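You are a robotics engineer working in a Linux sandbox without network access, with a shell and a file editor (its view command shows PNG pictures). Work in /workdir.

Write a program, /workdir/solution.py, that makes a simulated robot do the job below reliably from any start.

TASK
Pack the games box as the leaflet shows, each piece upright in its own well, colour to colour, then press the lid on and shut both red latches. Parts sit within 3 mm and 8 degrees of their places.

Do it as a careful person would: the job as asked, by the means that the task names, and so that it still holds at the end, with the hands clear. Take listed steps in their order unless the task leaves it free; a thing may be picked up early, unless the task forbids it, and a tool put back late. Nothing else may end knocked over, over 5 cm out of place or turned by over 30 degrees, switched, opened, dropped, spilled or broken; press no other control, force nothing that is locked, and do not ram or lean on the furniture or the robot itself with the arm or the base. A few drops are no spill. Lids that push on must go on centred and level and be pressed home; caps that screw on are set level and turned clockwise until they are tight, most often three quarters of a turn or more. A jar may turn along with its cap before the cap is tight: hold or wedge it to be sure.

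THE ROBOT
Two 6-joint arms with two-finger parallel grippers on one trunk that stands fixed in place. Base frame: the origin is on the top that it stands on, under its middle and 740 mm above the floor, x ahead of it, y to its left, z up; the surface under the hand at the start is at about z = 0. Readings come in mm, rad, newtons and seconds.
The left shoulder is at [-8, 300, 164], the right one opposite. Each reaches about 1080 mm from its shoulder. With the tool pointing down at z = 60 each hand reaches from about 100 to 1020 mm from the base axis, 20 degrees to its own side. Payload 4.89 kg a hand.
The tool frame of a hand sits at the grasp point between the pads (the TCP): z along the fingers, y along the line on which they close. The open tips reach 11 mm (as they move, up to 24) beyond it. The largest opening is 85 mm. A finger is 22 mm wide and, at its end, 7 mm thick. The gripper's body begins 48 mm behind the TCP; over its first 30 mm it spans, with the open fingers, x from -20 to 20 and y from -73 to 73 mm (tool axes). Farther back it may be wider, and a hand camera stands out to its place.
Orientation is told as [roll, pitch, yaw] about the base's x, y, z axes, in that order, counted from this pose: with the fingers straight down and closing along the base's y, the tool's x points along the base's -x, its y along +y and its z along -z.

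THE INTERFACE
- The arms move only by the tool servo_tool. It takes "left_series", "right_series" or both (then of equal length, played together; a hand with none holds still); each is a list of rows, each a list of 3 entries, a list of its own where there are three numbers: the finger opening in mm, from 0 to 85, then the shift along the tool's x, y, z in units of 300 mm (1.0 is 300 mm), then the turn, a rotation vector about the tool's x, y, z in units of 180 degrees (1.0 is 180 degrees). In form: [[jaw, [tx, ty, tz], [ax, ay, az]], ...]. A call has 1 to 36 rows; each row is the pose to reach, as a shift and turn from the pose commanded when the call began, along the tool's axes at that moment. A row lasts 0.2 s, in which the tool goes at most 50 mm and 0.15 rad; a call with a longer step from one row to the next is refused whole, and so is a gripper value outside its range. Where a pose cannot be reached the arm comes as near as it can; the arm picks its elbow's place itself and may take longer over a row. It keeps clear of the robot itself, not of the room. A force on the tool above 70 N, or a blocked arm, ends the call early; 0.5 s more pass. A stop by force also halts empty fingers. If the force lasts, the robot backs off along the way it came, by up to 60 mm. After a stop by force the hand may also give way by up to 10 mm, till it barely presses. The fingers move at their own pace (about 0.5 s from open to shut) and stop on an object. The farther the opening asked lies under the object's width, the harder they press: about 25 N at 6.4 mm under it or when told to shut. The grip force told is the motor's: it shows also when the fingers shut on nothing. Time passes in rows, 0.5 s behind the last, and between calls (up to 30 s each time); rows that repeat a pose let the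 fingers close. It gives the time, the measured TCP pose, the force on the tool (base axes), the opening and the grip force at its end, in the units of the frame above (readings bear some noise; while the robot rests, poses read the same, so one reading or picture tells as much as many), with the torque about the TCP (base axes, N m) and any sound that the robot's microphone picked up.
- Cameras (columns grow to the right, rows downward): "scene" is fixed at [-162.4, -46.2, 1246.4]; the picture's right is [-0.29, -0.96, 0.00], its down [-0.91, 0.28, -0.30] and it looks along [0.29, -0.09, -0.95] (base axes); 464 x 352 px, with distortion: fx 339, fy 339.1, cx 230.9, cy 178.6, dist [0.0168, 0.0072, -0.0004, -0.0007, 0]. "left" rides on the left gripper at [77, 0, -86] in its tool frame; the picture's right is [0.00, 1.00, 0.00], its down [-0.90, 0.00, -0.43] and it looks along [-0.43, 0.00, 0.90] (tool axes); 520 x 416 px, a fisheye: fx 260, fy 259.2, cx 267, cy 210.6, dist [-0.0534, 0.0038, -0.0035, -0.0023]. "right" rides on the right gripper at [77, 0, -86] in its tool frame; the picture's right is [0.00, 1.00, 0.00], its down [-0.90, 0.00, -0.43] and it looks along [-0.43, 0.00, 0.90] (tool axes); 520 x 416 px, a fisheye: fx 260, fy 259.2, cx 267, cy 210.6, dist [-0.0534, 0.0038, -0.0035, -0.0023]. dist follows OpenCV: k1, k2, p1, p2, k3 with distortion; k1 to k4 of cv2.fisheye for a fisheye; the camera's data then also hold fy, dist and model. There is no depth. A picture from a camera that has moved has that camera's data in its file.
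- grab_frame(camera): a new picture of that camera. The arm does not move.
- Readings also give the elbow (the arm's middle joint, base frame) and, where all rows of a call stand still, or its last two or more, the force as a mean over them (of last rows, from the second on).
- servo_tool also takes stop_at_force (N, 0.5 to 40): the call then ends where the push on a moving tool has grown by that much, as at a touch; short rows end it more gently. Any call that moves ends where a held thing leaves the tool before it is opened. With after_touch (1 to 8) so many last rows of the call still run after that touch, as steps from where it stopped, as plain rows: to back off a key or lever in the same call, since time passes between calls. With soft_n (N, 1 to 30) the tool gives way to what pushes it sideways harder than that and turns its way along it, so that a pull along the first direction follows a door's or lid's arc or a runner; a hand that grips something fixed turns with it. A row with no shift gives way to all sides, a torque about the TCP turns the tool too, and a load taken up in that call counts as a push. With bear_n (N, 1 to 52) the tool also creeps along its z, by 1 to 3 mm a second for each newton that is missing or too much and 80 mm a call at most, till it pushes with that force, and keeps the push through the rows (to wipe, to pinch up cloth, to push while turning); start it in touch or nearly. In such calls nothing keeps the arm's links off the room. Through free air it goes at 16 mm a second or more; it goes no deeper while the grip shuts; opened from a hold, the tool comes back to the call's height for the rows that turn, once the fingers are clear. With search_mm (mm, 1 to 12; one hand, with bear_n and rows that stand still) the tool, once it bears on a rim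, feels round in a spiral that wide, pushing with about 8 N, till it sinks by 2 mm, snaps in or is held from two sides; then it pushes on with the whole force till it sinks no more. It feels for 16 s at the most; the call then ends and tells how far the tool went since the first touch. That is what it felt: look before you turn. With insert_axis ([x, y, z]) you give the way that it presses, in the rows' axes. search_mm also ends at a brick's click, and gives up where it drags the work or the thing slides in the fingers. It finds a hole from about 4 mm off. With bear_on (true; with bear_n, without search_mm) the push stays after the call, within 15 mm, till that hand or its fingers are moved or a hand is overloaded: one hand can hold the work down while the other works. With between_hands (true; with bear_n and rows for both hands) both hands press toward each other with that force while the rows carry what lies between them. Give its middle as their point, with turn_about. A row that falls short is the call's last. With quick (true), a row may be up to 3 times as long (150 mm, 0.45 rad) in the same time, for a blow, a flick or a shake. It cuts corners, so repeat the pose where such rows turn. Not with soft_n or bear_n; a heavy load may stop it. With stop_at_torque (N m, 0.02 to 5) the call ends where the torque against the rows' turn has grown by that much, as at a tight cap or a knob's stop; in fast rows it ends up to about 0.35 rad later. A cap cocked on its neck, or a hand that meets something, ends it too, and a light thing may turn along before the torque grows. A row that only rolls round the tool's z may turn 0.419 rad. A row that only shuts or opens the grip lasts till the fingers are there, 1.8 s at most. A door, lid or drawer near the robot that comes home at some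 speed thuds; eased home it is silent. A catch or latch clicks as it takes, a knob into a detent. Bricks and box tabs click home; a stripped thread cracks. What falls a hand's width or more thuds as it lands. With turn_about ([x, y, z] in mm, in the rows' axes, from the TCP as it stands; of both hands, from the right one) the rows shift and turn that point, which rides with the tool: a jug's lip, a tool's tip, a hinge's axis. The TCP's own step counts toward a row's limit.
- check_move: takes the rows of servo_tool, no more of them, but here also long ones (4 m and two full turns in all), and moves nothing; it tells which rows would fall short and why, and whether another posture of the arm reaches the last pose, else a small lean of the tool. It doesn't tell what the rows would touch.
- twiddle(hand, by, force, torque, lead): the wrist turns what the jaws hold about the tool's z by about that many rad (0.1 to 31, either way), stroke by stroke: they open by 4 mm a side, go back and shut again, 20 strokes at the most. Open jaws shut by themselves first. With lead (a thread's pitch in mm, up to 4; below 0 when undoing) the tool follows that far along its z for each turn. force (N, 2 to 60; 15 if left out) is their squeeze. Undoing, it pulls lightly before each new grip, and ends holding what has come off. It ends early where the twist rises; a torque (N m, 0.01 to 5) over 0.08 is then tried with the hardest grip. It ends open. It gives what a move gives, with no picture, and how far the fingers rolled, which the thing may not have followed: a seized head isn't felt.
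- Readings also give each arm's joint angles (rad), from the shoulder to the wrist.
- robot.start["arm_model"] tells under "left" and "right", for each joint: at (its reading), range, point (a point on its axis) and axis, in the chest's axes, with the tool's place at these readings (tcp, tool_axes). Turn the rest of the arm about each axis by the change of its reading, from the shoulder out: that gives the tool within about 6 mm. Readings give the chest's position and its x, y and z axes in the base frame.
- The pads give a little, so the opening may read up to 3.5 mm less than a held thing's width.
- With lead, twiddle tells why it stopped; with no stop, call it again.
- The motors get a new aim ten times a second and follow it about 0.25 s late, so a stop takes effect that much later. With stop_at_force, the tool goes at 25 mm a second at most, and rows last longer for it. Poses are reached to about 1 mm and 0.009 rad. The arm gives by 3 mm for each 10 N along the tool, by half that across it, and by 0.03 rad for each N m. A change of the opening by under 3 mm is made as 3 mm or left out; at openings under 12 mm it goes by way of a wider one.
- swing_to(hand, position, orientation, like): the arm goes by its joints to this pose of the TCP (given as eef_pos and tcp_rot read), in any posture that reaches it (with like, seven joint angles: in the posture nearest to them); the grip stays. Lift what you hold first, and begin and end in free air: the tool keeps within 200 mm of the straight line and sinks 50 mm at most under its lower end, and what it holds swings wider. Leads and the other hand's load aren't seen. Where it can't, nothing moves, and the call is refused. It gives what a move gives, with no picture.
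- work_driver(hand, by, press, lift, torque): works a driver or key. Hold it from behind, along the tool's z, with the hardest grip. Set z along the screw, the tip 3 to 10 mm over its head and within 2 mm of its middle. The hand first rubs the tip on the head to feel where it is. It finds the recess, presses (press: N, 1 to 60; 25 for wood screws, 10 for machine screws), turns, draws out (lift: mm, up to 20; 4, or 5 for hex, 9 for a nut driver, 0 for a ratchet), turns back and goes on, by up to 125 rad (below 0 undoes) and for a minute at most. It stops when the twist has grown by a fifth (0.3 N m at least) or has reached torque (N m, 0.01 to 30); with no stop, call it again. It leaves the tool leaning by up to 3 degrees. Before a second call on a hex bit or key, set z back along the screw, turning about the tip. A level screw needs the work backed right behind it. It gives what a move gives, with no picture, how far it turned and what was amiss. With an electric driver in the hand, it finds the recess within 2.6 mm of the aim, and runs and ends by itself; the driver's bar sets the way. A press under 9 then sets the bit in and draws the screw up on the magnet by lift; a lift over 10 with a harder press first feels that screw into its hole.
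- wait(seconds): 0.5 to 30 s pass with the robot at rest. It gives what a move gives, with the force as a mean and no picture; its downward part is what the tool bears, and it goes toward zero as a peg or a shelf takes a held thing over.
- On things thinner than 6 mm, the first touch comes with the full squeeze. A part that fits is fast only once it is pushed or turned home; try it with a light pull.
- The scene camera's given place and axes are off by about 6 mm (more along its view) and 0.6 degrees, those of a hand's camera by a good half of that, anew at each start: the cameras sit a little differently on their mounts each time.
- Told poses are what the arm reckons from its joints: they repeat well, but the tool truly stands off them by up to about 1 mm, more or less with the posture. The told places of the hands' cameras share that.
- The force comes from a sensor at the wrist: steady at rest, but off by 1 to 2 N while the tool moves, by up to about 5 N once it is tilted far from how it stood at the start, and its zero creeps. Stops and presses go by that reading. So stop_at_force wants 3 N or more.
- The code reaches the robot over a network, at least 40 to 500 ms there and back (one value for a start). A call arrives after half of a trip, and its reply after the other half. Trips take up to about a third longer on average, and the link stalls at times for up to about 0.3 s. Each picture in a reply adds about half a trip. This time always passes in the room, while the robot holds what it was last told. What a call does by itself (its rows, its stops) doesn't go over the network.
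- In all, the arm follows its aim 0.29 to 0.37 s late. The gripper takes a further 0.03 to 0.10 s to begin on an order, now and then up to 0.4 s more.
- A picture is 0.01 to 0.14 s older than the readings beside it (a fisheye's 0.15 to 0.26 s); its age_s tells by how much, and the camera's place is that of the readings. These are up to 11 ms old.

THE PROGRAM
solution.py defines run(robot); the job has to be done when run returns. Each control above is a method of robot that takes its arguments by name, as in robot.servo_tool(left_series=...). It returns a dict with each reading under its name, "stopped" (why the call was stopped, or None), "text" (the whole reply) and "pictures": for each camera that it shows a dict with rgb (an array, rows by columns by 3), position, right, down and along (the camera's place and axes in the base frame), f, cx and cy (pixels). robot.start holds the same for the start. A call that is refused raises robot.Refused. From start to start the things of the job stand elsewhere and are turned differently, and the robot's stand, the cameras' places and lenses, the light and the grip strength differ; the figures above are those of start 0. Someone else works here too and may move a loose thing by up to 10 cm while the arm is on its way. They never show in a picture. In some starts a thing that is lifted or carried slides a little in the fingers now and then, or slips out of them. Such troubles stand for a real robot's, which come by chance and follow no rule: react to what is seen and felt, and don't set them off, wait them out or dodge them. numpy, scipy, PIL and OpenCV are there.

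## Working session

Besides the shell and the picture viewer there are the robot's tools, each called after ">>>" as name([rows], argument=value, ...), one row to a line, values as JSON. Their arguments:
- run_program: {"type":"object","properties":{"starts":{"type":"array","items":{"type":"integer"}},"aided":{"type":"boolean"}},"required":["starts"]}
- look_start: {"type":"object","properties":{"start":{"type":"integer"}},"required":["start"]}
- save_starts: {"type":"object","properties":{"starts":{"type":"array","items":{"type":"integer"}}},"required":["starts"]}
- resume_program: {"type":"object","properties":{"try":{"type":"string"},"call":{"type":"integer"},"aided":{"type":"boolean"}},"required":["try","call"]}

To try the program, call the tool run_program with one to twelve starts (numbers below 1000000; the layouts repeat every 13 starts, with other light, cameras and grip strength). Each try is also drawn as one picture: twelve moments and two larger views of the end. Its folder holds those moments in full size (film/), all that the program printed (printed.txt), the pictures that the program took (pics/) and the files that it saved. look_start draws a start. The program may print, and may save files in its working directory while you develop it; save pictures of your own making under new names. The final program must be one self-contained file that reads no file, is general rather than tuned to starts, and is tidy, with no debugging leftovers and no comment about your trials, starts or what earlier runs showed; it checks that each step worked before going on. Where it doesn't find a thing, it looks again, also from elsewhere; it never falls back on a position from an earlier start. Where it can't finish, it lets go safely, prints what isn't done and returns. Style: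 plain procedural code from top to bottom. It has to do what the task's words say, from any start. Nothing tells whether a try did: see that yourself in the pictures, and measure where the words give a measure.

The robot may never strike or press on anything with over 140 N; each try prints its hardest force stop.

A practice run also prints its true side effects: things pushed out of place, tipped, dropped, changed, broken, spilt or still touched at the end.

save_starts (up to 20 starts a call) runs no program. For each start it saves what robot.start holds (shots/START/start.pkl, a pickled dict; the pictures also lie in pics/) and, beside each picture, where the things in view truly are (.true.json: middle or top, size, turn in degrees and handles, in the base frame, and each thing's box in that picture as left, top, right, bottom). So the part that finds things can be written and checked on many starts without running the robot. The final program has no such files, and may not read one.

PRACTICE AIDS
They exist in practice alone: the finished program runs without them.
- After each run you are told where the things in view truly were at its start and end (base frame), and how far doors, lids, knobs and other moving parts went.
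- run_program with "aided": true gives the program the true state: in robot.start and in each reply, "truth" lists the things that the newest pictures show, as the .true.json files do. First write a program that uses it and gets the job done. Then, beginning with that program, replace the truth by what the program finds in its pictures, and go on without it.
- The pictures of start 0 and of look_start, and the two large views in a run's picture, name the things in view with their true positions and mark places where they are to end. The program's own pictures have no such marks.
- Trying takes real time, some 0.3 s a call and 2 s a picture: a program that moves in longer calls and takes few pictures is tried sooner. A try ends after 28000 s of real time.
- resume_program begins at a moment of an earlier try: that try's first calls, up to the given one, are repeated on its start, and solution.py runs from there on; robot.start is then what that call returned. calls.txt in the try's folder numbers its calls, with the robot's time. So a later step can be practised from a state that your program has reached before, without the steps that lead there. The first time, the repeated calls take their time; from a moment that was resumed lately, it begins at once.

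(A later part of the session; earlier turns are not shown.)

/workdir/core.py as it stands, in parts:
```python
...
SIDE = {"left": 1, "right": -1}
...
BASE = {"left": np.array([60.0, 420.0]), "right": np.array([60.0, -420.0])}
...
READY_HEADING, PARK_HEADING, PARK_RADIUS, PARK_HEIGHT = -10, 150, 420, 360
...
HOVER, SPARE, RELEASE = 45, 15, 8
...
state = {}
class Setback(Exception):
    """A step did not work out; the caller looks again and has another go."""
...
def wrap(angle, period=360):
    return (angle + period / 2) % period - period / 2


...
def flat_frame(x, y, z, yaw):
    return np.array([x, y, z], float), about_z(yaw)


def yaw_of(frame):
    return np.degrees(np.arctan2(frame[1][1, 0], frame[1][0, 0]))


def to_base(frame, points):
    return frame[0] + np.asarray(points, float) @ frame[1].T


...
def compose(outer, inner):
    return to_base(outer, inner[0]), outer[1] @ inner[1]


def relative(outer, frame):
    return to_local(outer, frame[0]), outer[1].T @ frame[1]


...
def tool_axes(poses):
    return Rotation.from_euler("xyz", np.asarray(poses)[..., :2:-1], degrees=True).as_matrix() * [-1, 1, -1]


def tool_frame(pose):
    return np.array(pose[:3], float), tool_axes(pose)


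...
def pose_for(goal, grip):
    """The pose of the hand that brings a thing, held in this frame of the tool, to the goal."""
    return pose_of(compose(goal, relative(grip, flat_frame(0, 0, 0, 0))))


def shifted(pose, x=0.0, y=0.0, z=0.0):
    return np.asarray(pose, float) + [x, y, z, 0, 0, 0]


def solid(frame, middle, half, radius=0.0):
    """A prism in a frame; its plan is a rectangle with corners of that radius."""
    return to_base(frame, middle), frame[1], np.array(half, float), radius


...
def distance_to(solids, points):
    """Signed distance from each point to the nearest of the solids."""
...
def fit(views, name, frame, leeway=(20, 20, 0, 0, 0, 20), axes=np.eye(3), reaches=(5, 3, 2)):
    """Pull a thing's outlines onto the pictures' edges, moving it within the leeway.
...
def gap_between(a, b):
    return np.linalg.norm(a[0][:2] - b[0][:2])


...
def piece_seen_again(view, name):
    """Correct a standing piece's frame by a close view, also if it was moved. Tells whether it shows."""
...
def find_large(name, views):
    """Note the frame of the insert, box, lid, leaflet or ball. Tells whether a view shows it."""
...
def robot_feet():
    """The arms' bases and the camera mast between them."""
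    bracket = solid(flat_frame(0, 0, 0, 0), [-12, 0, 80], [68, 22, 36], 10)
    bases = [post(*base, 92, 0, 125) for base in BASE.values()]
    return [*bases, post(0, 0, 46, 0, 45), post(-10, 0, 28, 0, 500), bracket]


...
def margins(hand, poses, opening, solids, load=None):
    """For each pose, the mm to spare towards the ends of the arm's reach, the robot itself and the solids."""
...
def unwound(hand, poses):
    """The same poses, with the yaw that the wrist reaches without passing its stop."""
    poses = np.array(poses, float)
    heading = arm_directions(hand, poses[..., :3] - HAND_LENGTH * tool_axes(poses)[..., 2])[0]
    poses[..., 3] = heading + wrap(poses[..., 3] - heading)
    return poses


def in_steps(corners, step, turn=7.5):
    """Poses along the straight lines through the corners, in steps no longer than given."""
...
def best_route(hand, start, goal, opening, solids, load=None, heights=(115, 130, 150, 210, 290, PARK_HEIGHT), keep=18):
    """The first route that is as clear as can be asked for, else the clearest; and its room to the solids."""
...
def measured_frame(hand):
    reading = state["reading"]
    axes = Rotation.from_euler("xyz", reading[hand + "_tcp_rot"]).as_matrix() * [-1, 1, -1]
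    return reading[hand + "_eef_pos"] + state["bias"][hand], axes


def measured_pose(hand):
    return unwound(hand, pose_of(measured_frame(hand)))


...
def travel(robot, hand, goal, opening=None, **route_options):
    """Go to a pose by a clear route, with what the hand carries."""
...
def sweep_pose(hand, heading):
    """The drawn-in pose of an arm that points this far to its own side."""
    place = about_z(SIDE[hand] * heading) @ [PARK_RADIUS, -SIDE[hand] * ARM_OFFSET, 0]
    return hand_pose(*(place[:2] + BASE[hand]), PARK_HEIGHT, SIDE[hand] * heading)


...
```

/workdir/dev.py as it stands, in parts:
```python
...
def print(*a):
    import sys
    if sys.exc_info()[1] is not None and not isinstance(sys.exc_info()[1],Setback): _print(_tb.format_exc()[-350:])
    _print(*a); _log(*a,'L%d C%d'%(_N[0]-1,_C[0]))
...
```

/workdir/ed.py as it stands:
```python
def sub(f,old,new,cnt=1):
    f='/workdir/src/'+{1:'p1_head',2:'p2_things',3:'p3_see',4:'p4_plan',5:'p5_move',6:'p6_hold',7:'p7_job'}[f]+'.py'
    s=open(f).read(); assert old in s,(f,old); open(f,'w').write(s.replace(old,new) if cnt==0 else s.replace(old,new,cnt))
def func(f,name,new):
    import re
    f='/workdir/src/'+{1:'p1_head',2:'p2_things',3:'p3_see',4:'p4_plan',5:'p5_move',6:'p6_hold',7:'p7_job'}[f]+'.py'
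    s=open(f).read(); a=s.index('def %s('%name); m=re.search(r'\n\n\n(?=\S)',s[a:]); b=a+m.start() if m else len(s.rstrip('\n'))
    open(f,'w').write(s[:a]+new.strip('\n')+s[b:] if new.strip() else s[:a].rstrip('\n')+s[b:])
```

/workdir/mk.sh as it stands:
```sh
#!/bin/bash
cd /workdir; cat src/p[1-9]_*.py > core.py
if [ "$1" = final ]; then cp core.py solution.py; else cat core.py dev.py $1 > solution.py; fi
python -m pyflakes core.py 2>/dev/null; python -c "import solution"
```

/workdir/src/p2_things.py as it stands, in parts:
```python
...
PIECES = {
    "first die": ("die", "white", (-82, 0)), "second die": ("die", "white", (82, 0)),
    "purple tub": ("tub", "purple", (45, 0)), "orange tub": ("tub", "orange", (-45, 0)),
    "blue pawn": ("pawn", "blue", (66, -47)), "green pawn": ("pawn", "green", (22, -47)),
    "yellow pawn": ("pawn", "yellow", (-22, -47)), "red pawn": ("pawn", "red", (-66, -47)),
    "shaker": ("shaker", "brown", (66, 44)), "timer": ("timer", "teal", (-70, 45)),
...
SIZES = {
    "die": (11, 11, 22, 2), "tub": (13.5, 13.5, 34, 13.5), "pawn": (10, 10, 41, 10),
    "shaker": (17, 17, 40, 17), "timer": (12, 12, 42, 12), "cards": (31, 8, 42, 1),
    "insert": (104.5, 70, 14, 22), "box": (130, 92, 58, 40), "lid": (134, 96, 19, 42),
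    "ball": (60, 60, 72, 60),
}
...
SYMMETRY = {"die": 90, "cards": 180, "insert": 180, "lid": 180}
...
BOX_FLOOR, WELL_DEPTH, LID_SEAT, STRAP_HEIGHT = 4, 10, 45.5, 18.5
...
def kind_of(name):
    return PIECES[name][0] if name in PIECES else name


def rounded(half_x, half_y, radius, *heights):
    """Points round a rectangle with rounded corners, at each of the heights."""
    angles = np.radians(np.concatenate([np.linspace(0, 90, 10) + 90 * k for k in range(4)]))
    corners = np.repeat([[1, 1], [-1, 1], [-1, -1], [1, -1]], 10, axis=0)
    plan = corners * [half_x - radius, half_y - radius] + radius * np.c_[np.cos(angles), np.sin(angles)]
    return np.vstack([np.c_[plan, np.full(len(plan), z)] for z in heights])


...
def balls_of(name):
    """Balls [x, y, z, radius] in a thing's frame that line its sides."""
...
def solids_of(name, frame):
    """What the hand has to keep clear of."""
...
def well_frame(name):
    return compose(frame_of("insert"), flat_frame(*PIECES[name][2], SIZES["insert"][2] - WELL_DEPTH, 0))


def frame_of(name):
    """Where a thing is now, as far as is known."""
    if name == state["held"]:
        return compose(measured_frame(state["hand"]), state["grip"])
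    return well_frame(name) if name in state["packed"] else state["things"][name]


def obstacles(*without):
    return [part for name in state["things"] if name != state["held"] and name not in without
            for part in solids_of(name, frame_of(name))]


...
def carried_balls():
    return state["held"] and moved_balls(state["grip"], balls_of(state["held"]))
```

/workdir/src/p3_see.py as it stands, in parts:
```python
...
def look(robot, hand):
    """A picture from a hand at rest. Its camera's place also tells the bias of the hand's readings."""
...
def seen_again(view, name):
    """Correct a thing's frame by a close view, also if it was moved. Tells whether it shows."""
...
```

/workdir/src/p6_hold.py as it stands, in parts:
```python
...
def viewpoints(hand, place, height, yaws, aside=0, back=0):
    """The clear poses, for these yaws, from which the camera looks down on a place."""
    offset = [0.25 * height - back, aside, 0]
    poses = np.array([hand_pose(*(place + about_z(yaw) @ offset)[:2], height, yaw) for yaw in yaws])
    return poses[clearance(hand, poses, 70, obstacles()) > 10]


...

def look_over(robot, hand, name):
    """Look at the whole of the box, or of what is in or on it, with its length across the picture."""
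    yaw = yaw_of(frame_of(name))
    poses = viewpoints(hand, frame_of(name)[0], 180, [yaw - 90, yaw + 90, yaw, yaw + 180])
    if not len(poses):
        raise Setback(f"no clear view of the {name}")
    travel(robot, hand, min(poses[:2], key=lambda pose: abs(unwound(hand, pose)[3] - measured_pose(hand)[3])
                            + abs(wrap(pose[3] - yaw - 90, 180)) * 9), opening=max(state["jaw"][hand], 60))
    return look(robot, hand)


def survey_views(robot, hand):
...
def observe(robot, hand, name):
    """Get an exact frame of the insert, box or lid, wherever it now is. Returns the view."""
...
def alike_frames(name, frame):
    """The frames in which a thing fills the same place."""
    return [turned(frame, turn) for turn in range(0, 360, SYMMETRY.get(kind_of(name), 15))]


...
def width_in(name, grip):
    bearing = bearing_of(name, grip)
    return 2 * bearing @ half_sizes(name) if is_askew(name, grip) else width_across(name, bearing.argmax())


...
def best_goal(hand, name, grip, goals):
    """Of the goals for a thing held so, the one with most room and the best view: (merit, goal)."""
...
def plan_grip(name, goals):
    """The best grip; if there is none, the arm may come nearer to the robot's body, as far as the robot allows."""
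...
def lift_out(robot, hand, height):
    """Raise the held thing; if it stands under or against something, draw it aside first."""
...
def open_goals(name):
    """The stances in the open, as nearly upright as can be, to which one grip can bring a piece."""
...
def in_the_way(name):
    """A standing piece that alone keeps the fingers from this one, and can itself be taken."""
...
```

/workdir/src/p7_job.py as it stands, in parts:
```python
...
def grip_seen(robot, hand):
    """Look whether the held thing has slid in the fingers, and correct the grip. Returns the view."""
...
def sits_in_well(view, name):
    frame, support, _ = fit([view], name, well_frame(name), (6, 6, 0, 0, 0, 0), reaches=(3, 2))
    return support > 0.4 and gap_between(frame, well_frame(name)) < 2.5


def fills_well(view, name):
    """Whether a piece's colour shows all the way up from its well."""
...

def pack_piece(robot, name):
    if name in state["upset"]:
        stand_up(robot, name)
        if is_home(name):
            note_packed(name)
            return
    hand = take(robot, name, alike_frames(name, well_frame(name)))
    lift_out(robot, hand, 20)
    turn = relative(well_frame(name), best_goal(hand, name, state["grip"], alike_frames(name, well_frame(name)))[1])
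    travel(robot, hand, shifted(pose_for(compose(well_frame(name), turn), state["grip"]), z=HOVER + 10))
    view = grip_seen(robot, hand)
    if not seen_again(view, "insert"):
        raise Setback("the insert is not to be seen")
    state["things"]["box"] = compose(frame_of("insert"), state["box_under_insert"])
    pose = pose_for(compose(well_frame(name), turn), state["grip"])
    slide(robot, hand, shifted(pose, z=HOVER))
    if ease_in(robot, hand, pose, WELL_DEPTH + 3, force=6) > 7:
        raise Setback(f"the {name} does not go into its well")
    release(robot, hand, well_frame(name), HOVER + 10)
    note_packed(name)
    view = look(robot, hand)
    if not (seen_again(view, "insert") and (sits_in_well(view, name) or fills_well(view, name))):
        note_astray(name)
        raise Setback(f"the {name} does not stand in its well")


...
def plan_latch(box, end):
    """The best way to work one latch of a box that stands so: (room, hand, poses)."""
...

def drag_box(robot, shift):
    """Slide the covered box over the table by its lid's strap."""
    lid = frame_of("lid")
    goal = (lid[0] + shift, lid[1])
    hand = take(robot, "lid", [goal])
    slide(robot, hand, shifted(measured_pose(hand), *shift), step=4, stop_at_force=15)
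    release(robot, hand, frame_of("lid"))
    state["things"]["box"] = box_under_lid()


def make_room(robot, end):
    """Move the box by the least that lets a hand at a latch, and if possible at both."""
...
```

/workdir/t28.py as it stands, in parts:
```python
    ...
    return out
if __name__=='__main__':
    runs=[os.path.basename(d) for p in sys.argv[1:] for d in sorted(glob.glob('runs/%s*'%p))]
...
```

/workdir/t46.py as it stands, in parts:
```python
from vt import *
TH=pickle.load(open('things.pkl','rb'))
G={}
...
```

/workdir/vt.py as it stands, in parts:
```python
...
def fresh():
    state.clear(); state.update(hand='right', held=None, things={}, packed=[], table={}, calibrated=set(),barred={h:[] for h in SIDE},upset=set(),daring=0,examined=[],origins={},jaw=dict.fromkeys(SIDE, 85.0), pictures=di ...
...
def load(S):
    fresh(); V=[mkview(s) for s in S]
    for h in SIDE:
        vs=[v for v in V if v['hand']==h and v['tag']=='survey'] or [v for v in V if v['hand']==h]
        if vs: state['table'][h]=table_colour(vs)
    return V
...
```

View /workdir/v/a.png

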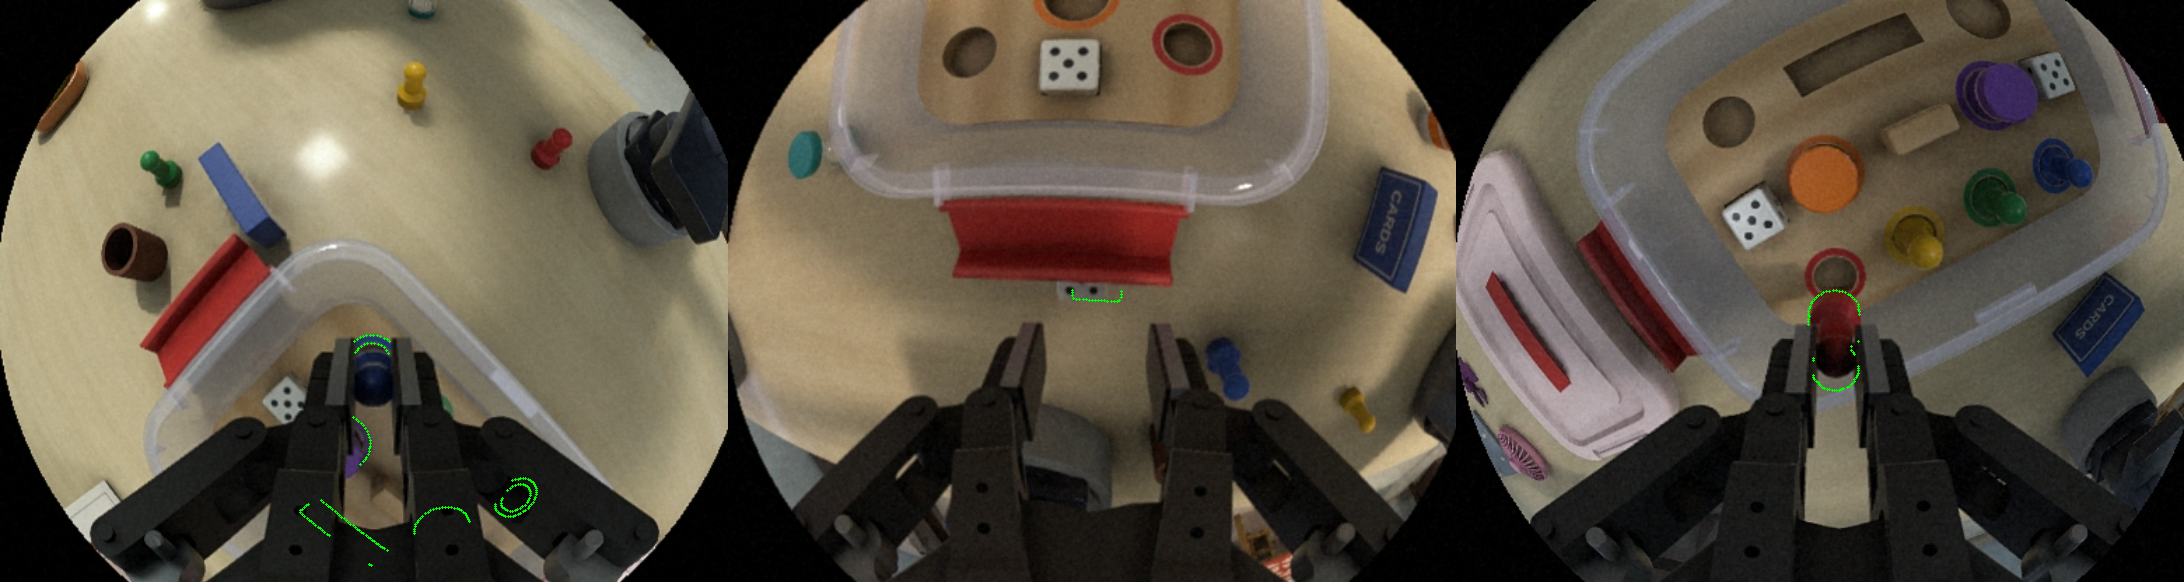

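```bash
cd /workdir && python - <<'E'
from ed import *
func(6,'look_over','''
def look_over(robot, hand, name):
    """Look at the whole of the box, or of what is in or on it, with its length across the picture."""
    yaw = yaw_of(frame_of(name))
    poses = viewpoints(hand, frame_of(name)[0], 180, [yaw - 90, yaw + 90, yaw, yaw + 180])[:2]
    if not len(poses):
        raise Setback(f"no clear view of the {name}")
    effort = np.abs(unwound(hand, poses)[:, 3] - measured_pose(hand)[3]) + 9 * np.abs(wrap(poses[:, 3] - yaw - 90, 180))
    travel(robot, hand, poses[effort.argmin()], opening=None if state["held"] else max(state["jaw"][hand], 60))
    return look(robot, hand)
''')
sub(7,'''    travel(robot, hand, shifted(pose_for(compose(well_frame(name), turn), state["grip"]), z=HOVER + 10))
    view = grip_seen(robot, hand)
    if not seen_again(view, "insert"):
        raise Setback("the insert is not to be seen")
    state["things"]["box"] = compose(frame_of("insert"), state["box_under_insert"])
    pose = pose_for(compose(well_frame(name), turn), state["grip"])
''','''    travel(robot, hand, shifted(pose_in_well(name, turn), z=HOVER + 10))
    if not insert_seen(grip_seen(robot, hand)):
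        if not insert_seen(look_over(robot, hand, "insert")):
            raise Setback("the insert is not to be seen")
        travel(robot, hand, shifted(pose_in_well(name, turn), z=HOVER + 10))
    pose = pose_in_well(name, turn)
''')
sub(7,'''    view = look(robot, hand)
    if not (seen_again(view, "insert") and (sits_in_well(view, name) or fills_well(view, name))):
''','''    view = look(robot, hand)
    if not insert_seen(view):
        view = observe(robot, hand, "insert")
    if not (sits_in_well(view, name) or fills_well(view, name)):
''')
sub(7,'''def pack_piece(robot, name):''','''def insert_seen(view):
    """Correct the frames of the insert and the box round it by a close view. Tells whether it shows."""
    seen = seen_again(view, "insert")
    state["things"]["box"] = compose(frame_of("insert"), state["box_under_insert"])
    return seen


def pose_in_well(name, turn):
    return pose_for(compose(well_frame(name), turn), state["grip"])


def pack_piece(robot, name):''')
E
./mk.sh; sed -n '/^def pack_piece(/,/^def pack_pieces/p' src/p7_job.py; sed -n '/^def seen_again/,/^def label_end/p' src/p3_see.py; nproc
```

```text
def pack_piece(robot, name):
    if name in state["upset"]:
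        stand_up(robot, name)
        if is_home(name):
            note_packed(name)
            return
    hand = take(robot, name, alike_frames(name, well_frame(name)))
    lift_out(robot, hand, 20)
    turn = relative(well_frame(name), best_goal(hand, name, state["grip"], alike_frames(name, well_frame(name)))[1])
    travel(robot, hand, shifted(pose_in_well(name, turn), z=HOVER + 10))
    if not insert_seen(grip_seen(robot, hand)):
        if not insert_seen(look_over(robot, hand, "insert")):
            raise Setback("the insert is not to be seen")
        travel(robot, hand, shifted(pose_in_well(name, turn), z=HOVER + 10))
    pose = pose_in_well(name, turn)
    slide(robot, hand, shifted(pose, z=HOVER))
    if ease_in(robot, hand, pose, WELL_DEPTH + 3, force=6) > 7:
        raise Setback(f"the {name} does not go into its well")
    release(robot, hand, well_frame(name), HOVER + 10)
    note_packed(name)
    view = look(robot, hand)
    if not insert_seen(view):
        view = observe(robot, hand, "insert")
    if not (sits_in_well(view, name) or fills_well(view, name)):
        note_astray(name)
        raise Setback(f"the {name} does not stand in its well")


def pack_pieces(robot):
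def seen_again(view, name):
    """Correct a thing's frame by a close view, also if it was moved. Tells whether it shows."""
    if name in PIECES:
        return piece_seen_again(view, name)
    for searched in (False, True):
        if searched and not find_large(name, [view]):
            return False
        frame, support, edges = fit([view], name, frame_of(name))
        if support > (0.6 if searched or gap_between(frame, frame_of(name)) > 1.5 else 0.4) and len(edges[0][0]) > 80:
            state["things"][name] = frame
            return True
    return False


def label_end(view):
2
```

```bash
cd /workdir && python - <<'E'
from ed import *
func(3,'seen_again','''
def seen_again(view, name):
    """Correct a thing's frame by a close view, also if it was moved. Tells whether it shows."""
    if name in PIECES:
        return piece_seen_again(view, name)
    believed = frame_of(name)
    for searched in (False, True):
        if searched and not find_large(name, [view]):
            break
        frame, support, edges = fit([view], name, frame_of(name))
        if support > (0.6 if searched or gap_between(frame, believed) > 1.5 else 0.4) and len(edges[0][0]) > 80:
            state["things"][name] = frame
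            return True
    state["things"][name] = believed
    return False
''')
E
./mk.sh
cat > t48.py <<'E'
from vt import *
TH=pickle.load(open('things.pkl','rb')); KEYS=list(TH)
def setpose(hand,pose):
    state['reading'][hand+'_eef_pos']=pose[:3].copy(); state['reading'][hand+'_tcp_rot']=Rotation.from_matrix(tool_axes(pose)*[-1,1,-1]).as_euler('xyz')
def body(k,f,r=0):
    if k=='leaflet': return solids_of(k,f)
    return [solid(f,[0,0,5],[*SIZES[kind_of(k)][:2],50],SIZES[kind_of(k)][3] if k in('ball',) or k in PIECES else r)]
def rim(k,f): return to_base(f,np.vstack([balls_of(k)[:,:3]*[1,1,0]*0,rounded(*SIZES[kind_of(k)][:2],SIZES[kind_of(k)][3],5)]))
def edgepts(k,f,hx=None):
    hx=hx or SIZES[kind_of(k)][0]; r=rounded(hx,SIZES[kind_of(k)][1],SIZES[kind_of(k)][3],5); r=np.vstack([r,r[:1]])
    return to_base(f,np.vstack([a+(b-a)*t for a,b in zip(r[:-1],r[1:]) for t in np.linspace(0,1,6)]+[[0,0,5]]))
def layout(seed):
    g=np.random.default_rng(seed)
    while True:
        T={}; b=TH[KEYS[g.integers(12)]]
        T['leaflet']=flat_frame(*b['leaflet'][0][:2]+g.normal(0,8,2),0,g.normal(0,1))
        T['lid']=flat_frame(*b['lid'][0][:2]+g.normal(0,10,2),0,g.normal(2,3))
        T['ball']=flat_frame(g.uniform(240,365),g.uniform(-510,-340),0,0)
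        T['insert']=flat_frame(g.uniform(435,560),g.uniform(-345,-190),0,g.uniform(-180,180))
        yaw=g.choice([90,-90,0,180,90,-90])+g.choice([0,0,1])*g.uniform(-25,25)+g.normal(0,1.5)
        T['box']=flat_frame(g.uniform(195,320),T['leaflet'][0][1]+g.uniform(-120,50),0,yaw)
        ok=all(distance_to(body(o,T[o]),edgepts(k,T[k])).min()>m for k,o,m in (('box','lid',25),('box','leaflet',10),('box','insert',25),('insert','leaflet',8),('insert','ball',15),('lid','leaflet',-5)))
        latch=np.vstack([to_base(T['box'],[[e*168,y,5] for y in(-43,0,43)]) for e in(-1,1)])
        ok=ok and distance_to(body('lid',T['lid'])+body('leaflet',T['leaflet'])+body('insert',T['insert']),latch).min()>-2
        if ok: break
    for n in PIECES:
        while True:
            f=flat_frame(g.uniform(-30,455),g.uniform(-400,280),0,g.uniform(-180,180) if kind_of(n) in SYMMETRY else 0); p=edgepts(n,f)
            if all(distance_to(body(k,T[k]),p).min()>{'box':15,'insert':6,'leaflet':22,'ball':30,'lid':15}.get(k,8) for k in T) and np.hypot(*p[:,:2].T).min()>70 and min(np.linalg.norm(p[:,:2]-b,axis=1).min() for b in BASE.values())>100 and distance_to(solids_of('box',T['box'])+robot_feet(),np.vstack([p+[0,0,z] for z in np.linspace(0,SIZES[kind_of(n)][2]-5,4)])).min()>2:
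                T[n]=f; break
    return T
def sim(T):
    fresh(); state['things']=dict(T); state['reading']={}
    setpose('right',sweep_pose('right',-10)); setpose('left',sweep_pose('left',-10))
    o=[]
    for n in ['insert',*PIECES,'lid']:
        goals=[compose(frame_of('box'),flat_frame(0,0,4,0))] if n=='insert' else alike_frames(n,compose(frame_of('box'),flat_frame(0,0,LID_SEAT,0))) if n=='lid' else alike_frames(n,well_frame(n))
        state['daring']=0
        try: hand,pose,op=plan_grip(n,goals)
        except Setback as e:
            state['upset'].clear()
            o.append('!!%s at %s'%(n,frame_of(n)[0][:2].round())+(' aside' if n in PIECES and open_goals(n) else ' way:%s'%in_the_way(n) if n in PIECES else '')); goal=goals[0]
        else:
            if hand!=state['hand']: setpose(hand,sweep_pose(hand,-10))
            state['hand']=hand; w=(width_in(n,relative(tool_frame(pose),frame_of(n))),op)
            r1=best_route(hand,measured_pose(hand),shifted(pose,z=100 if n=='lid' else HOVER),w[1],obstacles())[1]
            grip=relative(tool_frame(pose),frame_of(n)); m,goal=best_goal(hand,n,grip,goals)
            state.update(held=n,grip=grip); setpose(hand,pose)
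            gp=pose_for(goal,grip)
            r2=best_route(hand,shifted(pose,z=25),shifted(gp,z={'insert':75,'lid':38}.get(n,55)),w[0],obstacles(),carried_balls(),**({'heights':(0,140,170,210),'keep':12} if n=='lid' else {}))[1]
            if state['daring'] or min(r1,r2)<0: o.append('%s@%s:%s d%d r%.0f/%.0f'%(n,frame_of(n)[0][:2].round() if 0 else T[n][0][:2].round(),hand[0],state['daring'],r1,r2))
            state['held']=None; setpose(hand,shifted(gp,z=55))
        state['things'][n]=goal
        if n in PIECES: state['packed'].append(n)
    state['daring']=0
    L=[plan_latch(frame_of('box'),e)[0] for e in (-1,1)]
    if min(L)<4:
        sh=[]
        globals()['drag_box']=lambda r,s:sh.append(s)
        try: make_room(None,(-1,1)[int(np.argmin(L))]); o.append('latch %s drag %s'%(np.round(L),sh[0][:2].round()))
        except Setback: o.append('!!latch %s'%np.round(L))
    for h in SIDE:
        if not len(viewpoints(h,frame_of('box')[0],180,yaw_of(frame_of('box'))+np.array([-90,90,0,180]))): o.append('!!view '+h)
    return o
if __name__=='__main__':
    for s in range(int(sys.argv[1]),int(sys.argv[2])):
        T=layout(s); t0=time.time(); o=sim(T)
        print(s,round(time.time()-t0),'box(%.0f,%.0f,%.0f)'%(*T['box'][0][:2],yaw_of(T['box'])),' | '.join(o),flush=True)
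E
(OMP_NUM_THREADS=1 timeout 570 python t48.py 0 40 > o1.txt 2>&1 &  OMP_NUM_THREADS=1 timeout 570 python t48.py 40 80 > o2.txt 2>&1; wait); cat o1.txt o2.txt
```

```text
0 16 box(244,90,6) 
Traceback (most recent call last):
  File "/workdir/t48.py", line 67, in <module>
    T=layout(s); t0=time.time(); o=sim(T)
                                   ~~~^^^
  File "/workdir/t48.py", line 60, in sim
    try: make_room(None,(-1,1)[int(np.argmin(L))]); o.append('latch %s drag %s'%(np.round(L),sh[0][:2].round()))
         ~~~~~~~~~^^^^^^^^^^^^^^^^^^^^^^^^^^^^^^^^
  File "<string>", line 1767, in make_room
  File "<string>", line 1750, in drag_box
  File "<string>", line 1394, in take
  File "<string>", line 1187, in bring_in
  File "<string>", line 1030, in travel
  File "<string>", line 952, in measured_width
KeyError: 'left_width'
40 14 box(235,70,89) lid@[271. 388.]:r d0 r19/-16
41 16 box(305,123,-90) 
42 15 box(223,157,107) 
43 18 box(196,88,179) lid@[261. 408.]:r d0 r24/-25
44 14 box(286,116,22) 
45 18 box(217,98,179) 
46 17 box(292,50,-90) lid@[270. 384.]:r d0 r22/-18
47 14 box(249,95,109) 
48 15 box(204,113,-1) 
Traceback (most recent call last):
  File "/workdir/t48.py", line 67, in <module>
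    T=layout(s); t0=time.time(); o=sim(T)
                                   ~~~^^^
  File "/workdir/t48.py", line 60, in sim
    try: make_room(None,(-1,1)[int(np.argmin(L))]); o.append('latch %s drag %s'%(np.round(L),sh[0][:2].round()))
         ~~~~~~~~~^^^^^^^^^^^^^^^^^^^^^^^^^^^^^^^^
  File "<string>", line 1767, in make_room
  File "<string>", line 1750, in drag_box
  File "<string>", line 1394, in take
  File "<string>", line 1187, in bring_in
  File "<string>", line 1030, in travel
  File "<string>", line 952, in measured_width
KeyError: 'left_width'
```

```bash
cd /workdir && python - <<'E'
s=open('t48.py').read()
s=s.replace("globals()['drag_box']=lambda r,s:sh.append(s)","make_room.__globals__['drag_box']=lambda r,s:sh.append(s)")
s=s.replace("""            gp=pose_for(goal,grip)
""","""            gp=pose_for(goal,grip); G=make_room.__globals__; moves=[]
            G['slide']=lambda r,h,p,**k:setpose(h,np.array(p)); state['reading'][hand+'_width']=w[0]
            lift_out(None,hand,{'insert':30,'lid':15}.get(n,20)); pose=shifted(measured_pose(hand),z=-25)
""")
open('t48.py','w').write(s)
E
(OMP_NUM_THREADS=1 timeout 570 python t48.py 0 36 > o1.txt 2>&1 &  OMP_NUM_THREADS=1 timeout 570 python t48.py 40 76 > o2.txt 2>&1; wait); cat o1.txt o2.txt | awk 'NF>3'; cat o1.txt o2.txt | wc -l
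```

```text
1 16 box(252,51,-166) latch [ 42. -14.] drag [30.  0.]
10 21 box(312,65,-79) yellow pawn@[  42. -307.]:l d10 r0/-3
15 15 box(279,58,0) timer@[ 155. -351.]:l d10 r18/13 | latch [17. -1.] drag [-10.   0.]
16 15 box(215,116,-179) red pawn@[ 158. -352.]:l d10 r17/17
22 17 box(295,107,2) latch [ 47. -12.] drag [-21.  21.]
24 17 box(200,98,-87) green pawn@[  74. -301.]:l d10 r19/18
25 14 box(263,138,90) green pawn@[ -22. -334.]:l d10 r20/17 | lid@[281. 407.]:r d0 r11/-2
29 16 box(218,85,95) card pack@[  69. -297.]:l d10 r22/17
35 13 box(200,71,-0) latch [ 0. 78.] drag [7. 7.]
43 17 box(196,88,179) lid@[261. 408.]:r d0 r24/-13
49 14 box(266,7,1) latch [-11.  31.] drag [21. 21.]
52 16 box(203,184,-178) lid@[297. 427.]:r d0 r10/-12
55 16 box(253,46,-177) latch [38. -5.] drag [20.  0.]
58 18 box(212,150,-89) green pawn@[ 35. 273.]:r d0 r11/-11
61 19 box(253,34,2) latch [-6. 34.] drag [20.  0.]
65 14 box(255,181,90) yellow pawn@[ 105. -319.]:l d20 r10/9
66 17 box(202,65,-178) latch [ 78. -13.] drag [21. 21.]
69 13 box(311,163,180) latch [-14.  14.] drag [-30.   0.]
72
```

```bash
cd /workdir && cat > t49.py <<'E'
import t48,vt
from t48 import *
br=best_route
def spy(hand,start,goal,opening,solids,load=None,**k):
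    route,room=br(hand,start,goal,opening,solids,load,**k)
    if room<0 and load is not None:
        poses=in_steps([unwound(hand,start),*route],20); m=margins(hand,poses,opening,solids,load); i=m[2].argmin()
        print(state['held'],hand,'start',start.round(),'goal',unwound(hand,goal).round(),'worst',i,len(poses),poses[i].round(),m[:,i].round(),'ends',margins(hand,[start,goal],opening,solids,load)[2].round())
        for n in [*state['things'],None]:
            if n!=state['held']:
                r=margins(hand,poses[i],opening,solids_of(n,frame_of(n)) if n else [],load)[2,0]
                if r<0: print('   ',n,round(r), 'no load',margins(hand,poses[i],opening,solids_of(n,frame_of(n)) if n else [])[2,0].round())
        hub=sweep_pose(hand,READY_HEADING); print('    hub',[round(br(hand,a,b,opening,solids,load)[1]) for a,b in((start,hub),(hub,goal))])
    return route,room
t48.best_route=spy
for s in map(int,sys.argv[1:]): print('==',s); sim(layout(s))
E
python t49.py 10 25 43 52 58
```

```text
== 10
yellow pawn left start [  28. -299.   63.  -60.  -22.    0.] goal [ 270.   79.  105. -169.  -22.    0.] worst 5 39 [  57. -297.  115.  -67.  -22.    0.] [269.   2.  -3.] ends [ 3. 28.]
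    leaflet -3 no load -3.0
    lid -3 no load -3.0
    ball -3 no load -3.0
    insert -3 no load -3.0
    box -3 no load -3.0
    first die -3 no load -3.0
    second die -3 no load -3.0
    purple tub -3 no load -3.0
    orange tub -3 no load -3.0
    blue pawn -3 no load -3.0
    green pawn -3 no load -3.0
    red pawn -3 no load -3.0
    shaker -3 no load -3.0
    timer -3 no load -3.0
    card pack -3 no load -3.0
    None -3 no load -3.0
    hub [0, 28]
== 25
lid right start [299. 417.  50.   5.   0.   0.] goal [263. 138. 118.  90.   0.   0.] worst 3 28 [299. 417. 118.   5.   0.   0.] [30. 94. -2.] ends [ 9. 25.]
    leaflet -2 no load 17.0
    ball -2 no load 17.0
    insert -2 no load 17.0
    box -2 no load 17.0
    first die -2 no load 17.0
    second die -2 no load 17.0
    purple tub -2 no load 17.0
    orange tub -2 no load 17.0
    blue pawn -2 no load 17.0
    green pawn -2 no load 17.0
    yellow pawn -2 no load 17.0
    red pawn -2 no load 17.0
    shaker -2 no load 17.0
    timer -2 no load 17.0
    card pack -2 no load 17.0
    None -2 no load 17.0
    hub [-11, 26]
== 43
lid right start [321. 409.  50.   2.   0.   0.] goal [236.  88. 118.  -1.   0.   0.] worst 10 29 [309. 333. 118.   0.   0.   0.] [106. 119. -13.] ends [-5. 11.]
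    leaflet -13 no load 86.0
    ball -13 no load 86.0
    insert -13 no load 86.0
    box -13 no load 86.0
    first die -13 no load 86.0
    second die -13 no load 86.0
    purple tub -13 no load 86.0
    orange tub -13 no load 86.0
    blue pawn -13 no load 86.0
    green pawn -13 no load 86.0
    yellow pawn -13 no load 86.0
    red pawn -13 no load 86.0
    shaker -13 no load 86.0
    timer -13 no load 86.0
    card pack -13 no load 86.0
    None -13 no load 86.0
    hub [-5, 11]
== 52
lid right start [302. 427.  50.   3.   0.   0.] goal [203. 184. 118.   2.   0.   0.] worst 10 30 [269. 329. 118.   2.   0.   0.] [121.  82. -12.] ends [14. 26.]
    leaflet -12 no load 54.0
    ball -12 no load 54.0
    insert -12 no load 54.0
    box -12 no load 48.0
    first die -12 no load 54.0
    second die -12 no load 54.0
    purple tub -12 no load 54.0
    orange tub -12 no load 54.0
    blue pawn -12 no load 54.0
    green pawn -12 no load 54.0
    yellow pawn -12 no load 54.0
    red pawn -12 no load 54.0
    shaker -12 no load 54.0
    timer -12 no load 54.0
    card pack -12 no load 54.0
    None -12 no load 54.0
    hub [0, 26]
== 58
green pawn right start [ 34. 272.  61. 210.  12.   0.] goal [164. 126. 104. 211.  12.   0.] worst 14 21 [146. 182. 115. 211.  12.   0.] [164. 114. -11.] ends [14.  6.]
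    leaflet -11 no load -11.0
    lid -11 no load -11.0
    ball -11 no load -11.0
    insert -11 no load -11.0
    box -11 no load -11.0
    first die -11 no load -11.0
    second die -11 no load -11.0
    purple tub -11 no load -11.0
    orange tub -11 no load -11.0
    blue pawn -11 no load -11.0
    yellow pawn -11 no load -11.0
    red pawn -11 no load -11.0
    shaker -11 no load -11.0
    timer -11 no load -11.0
    card pack -11 no load -11.0
    None -11 no load -11.0
    hub [14, 6]
```

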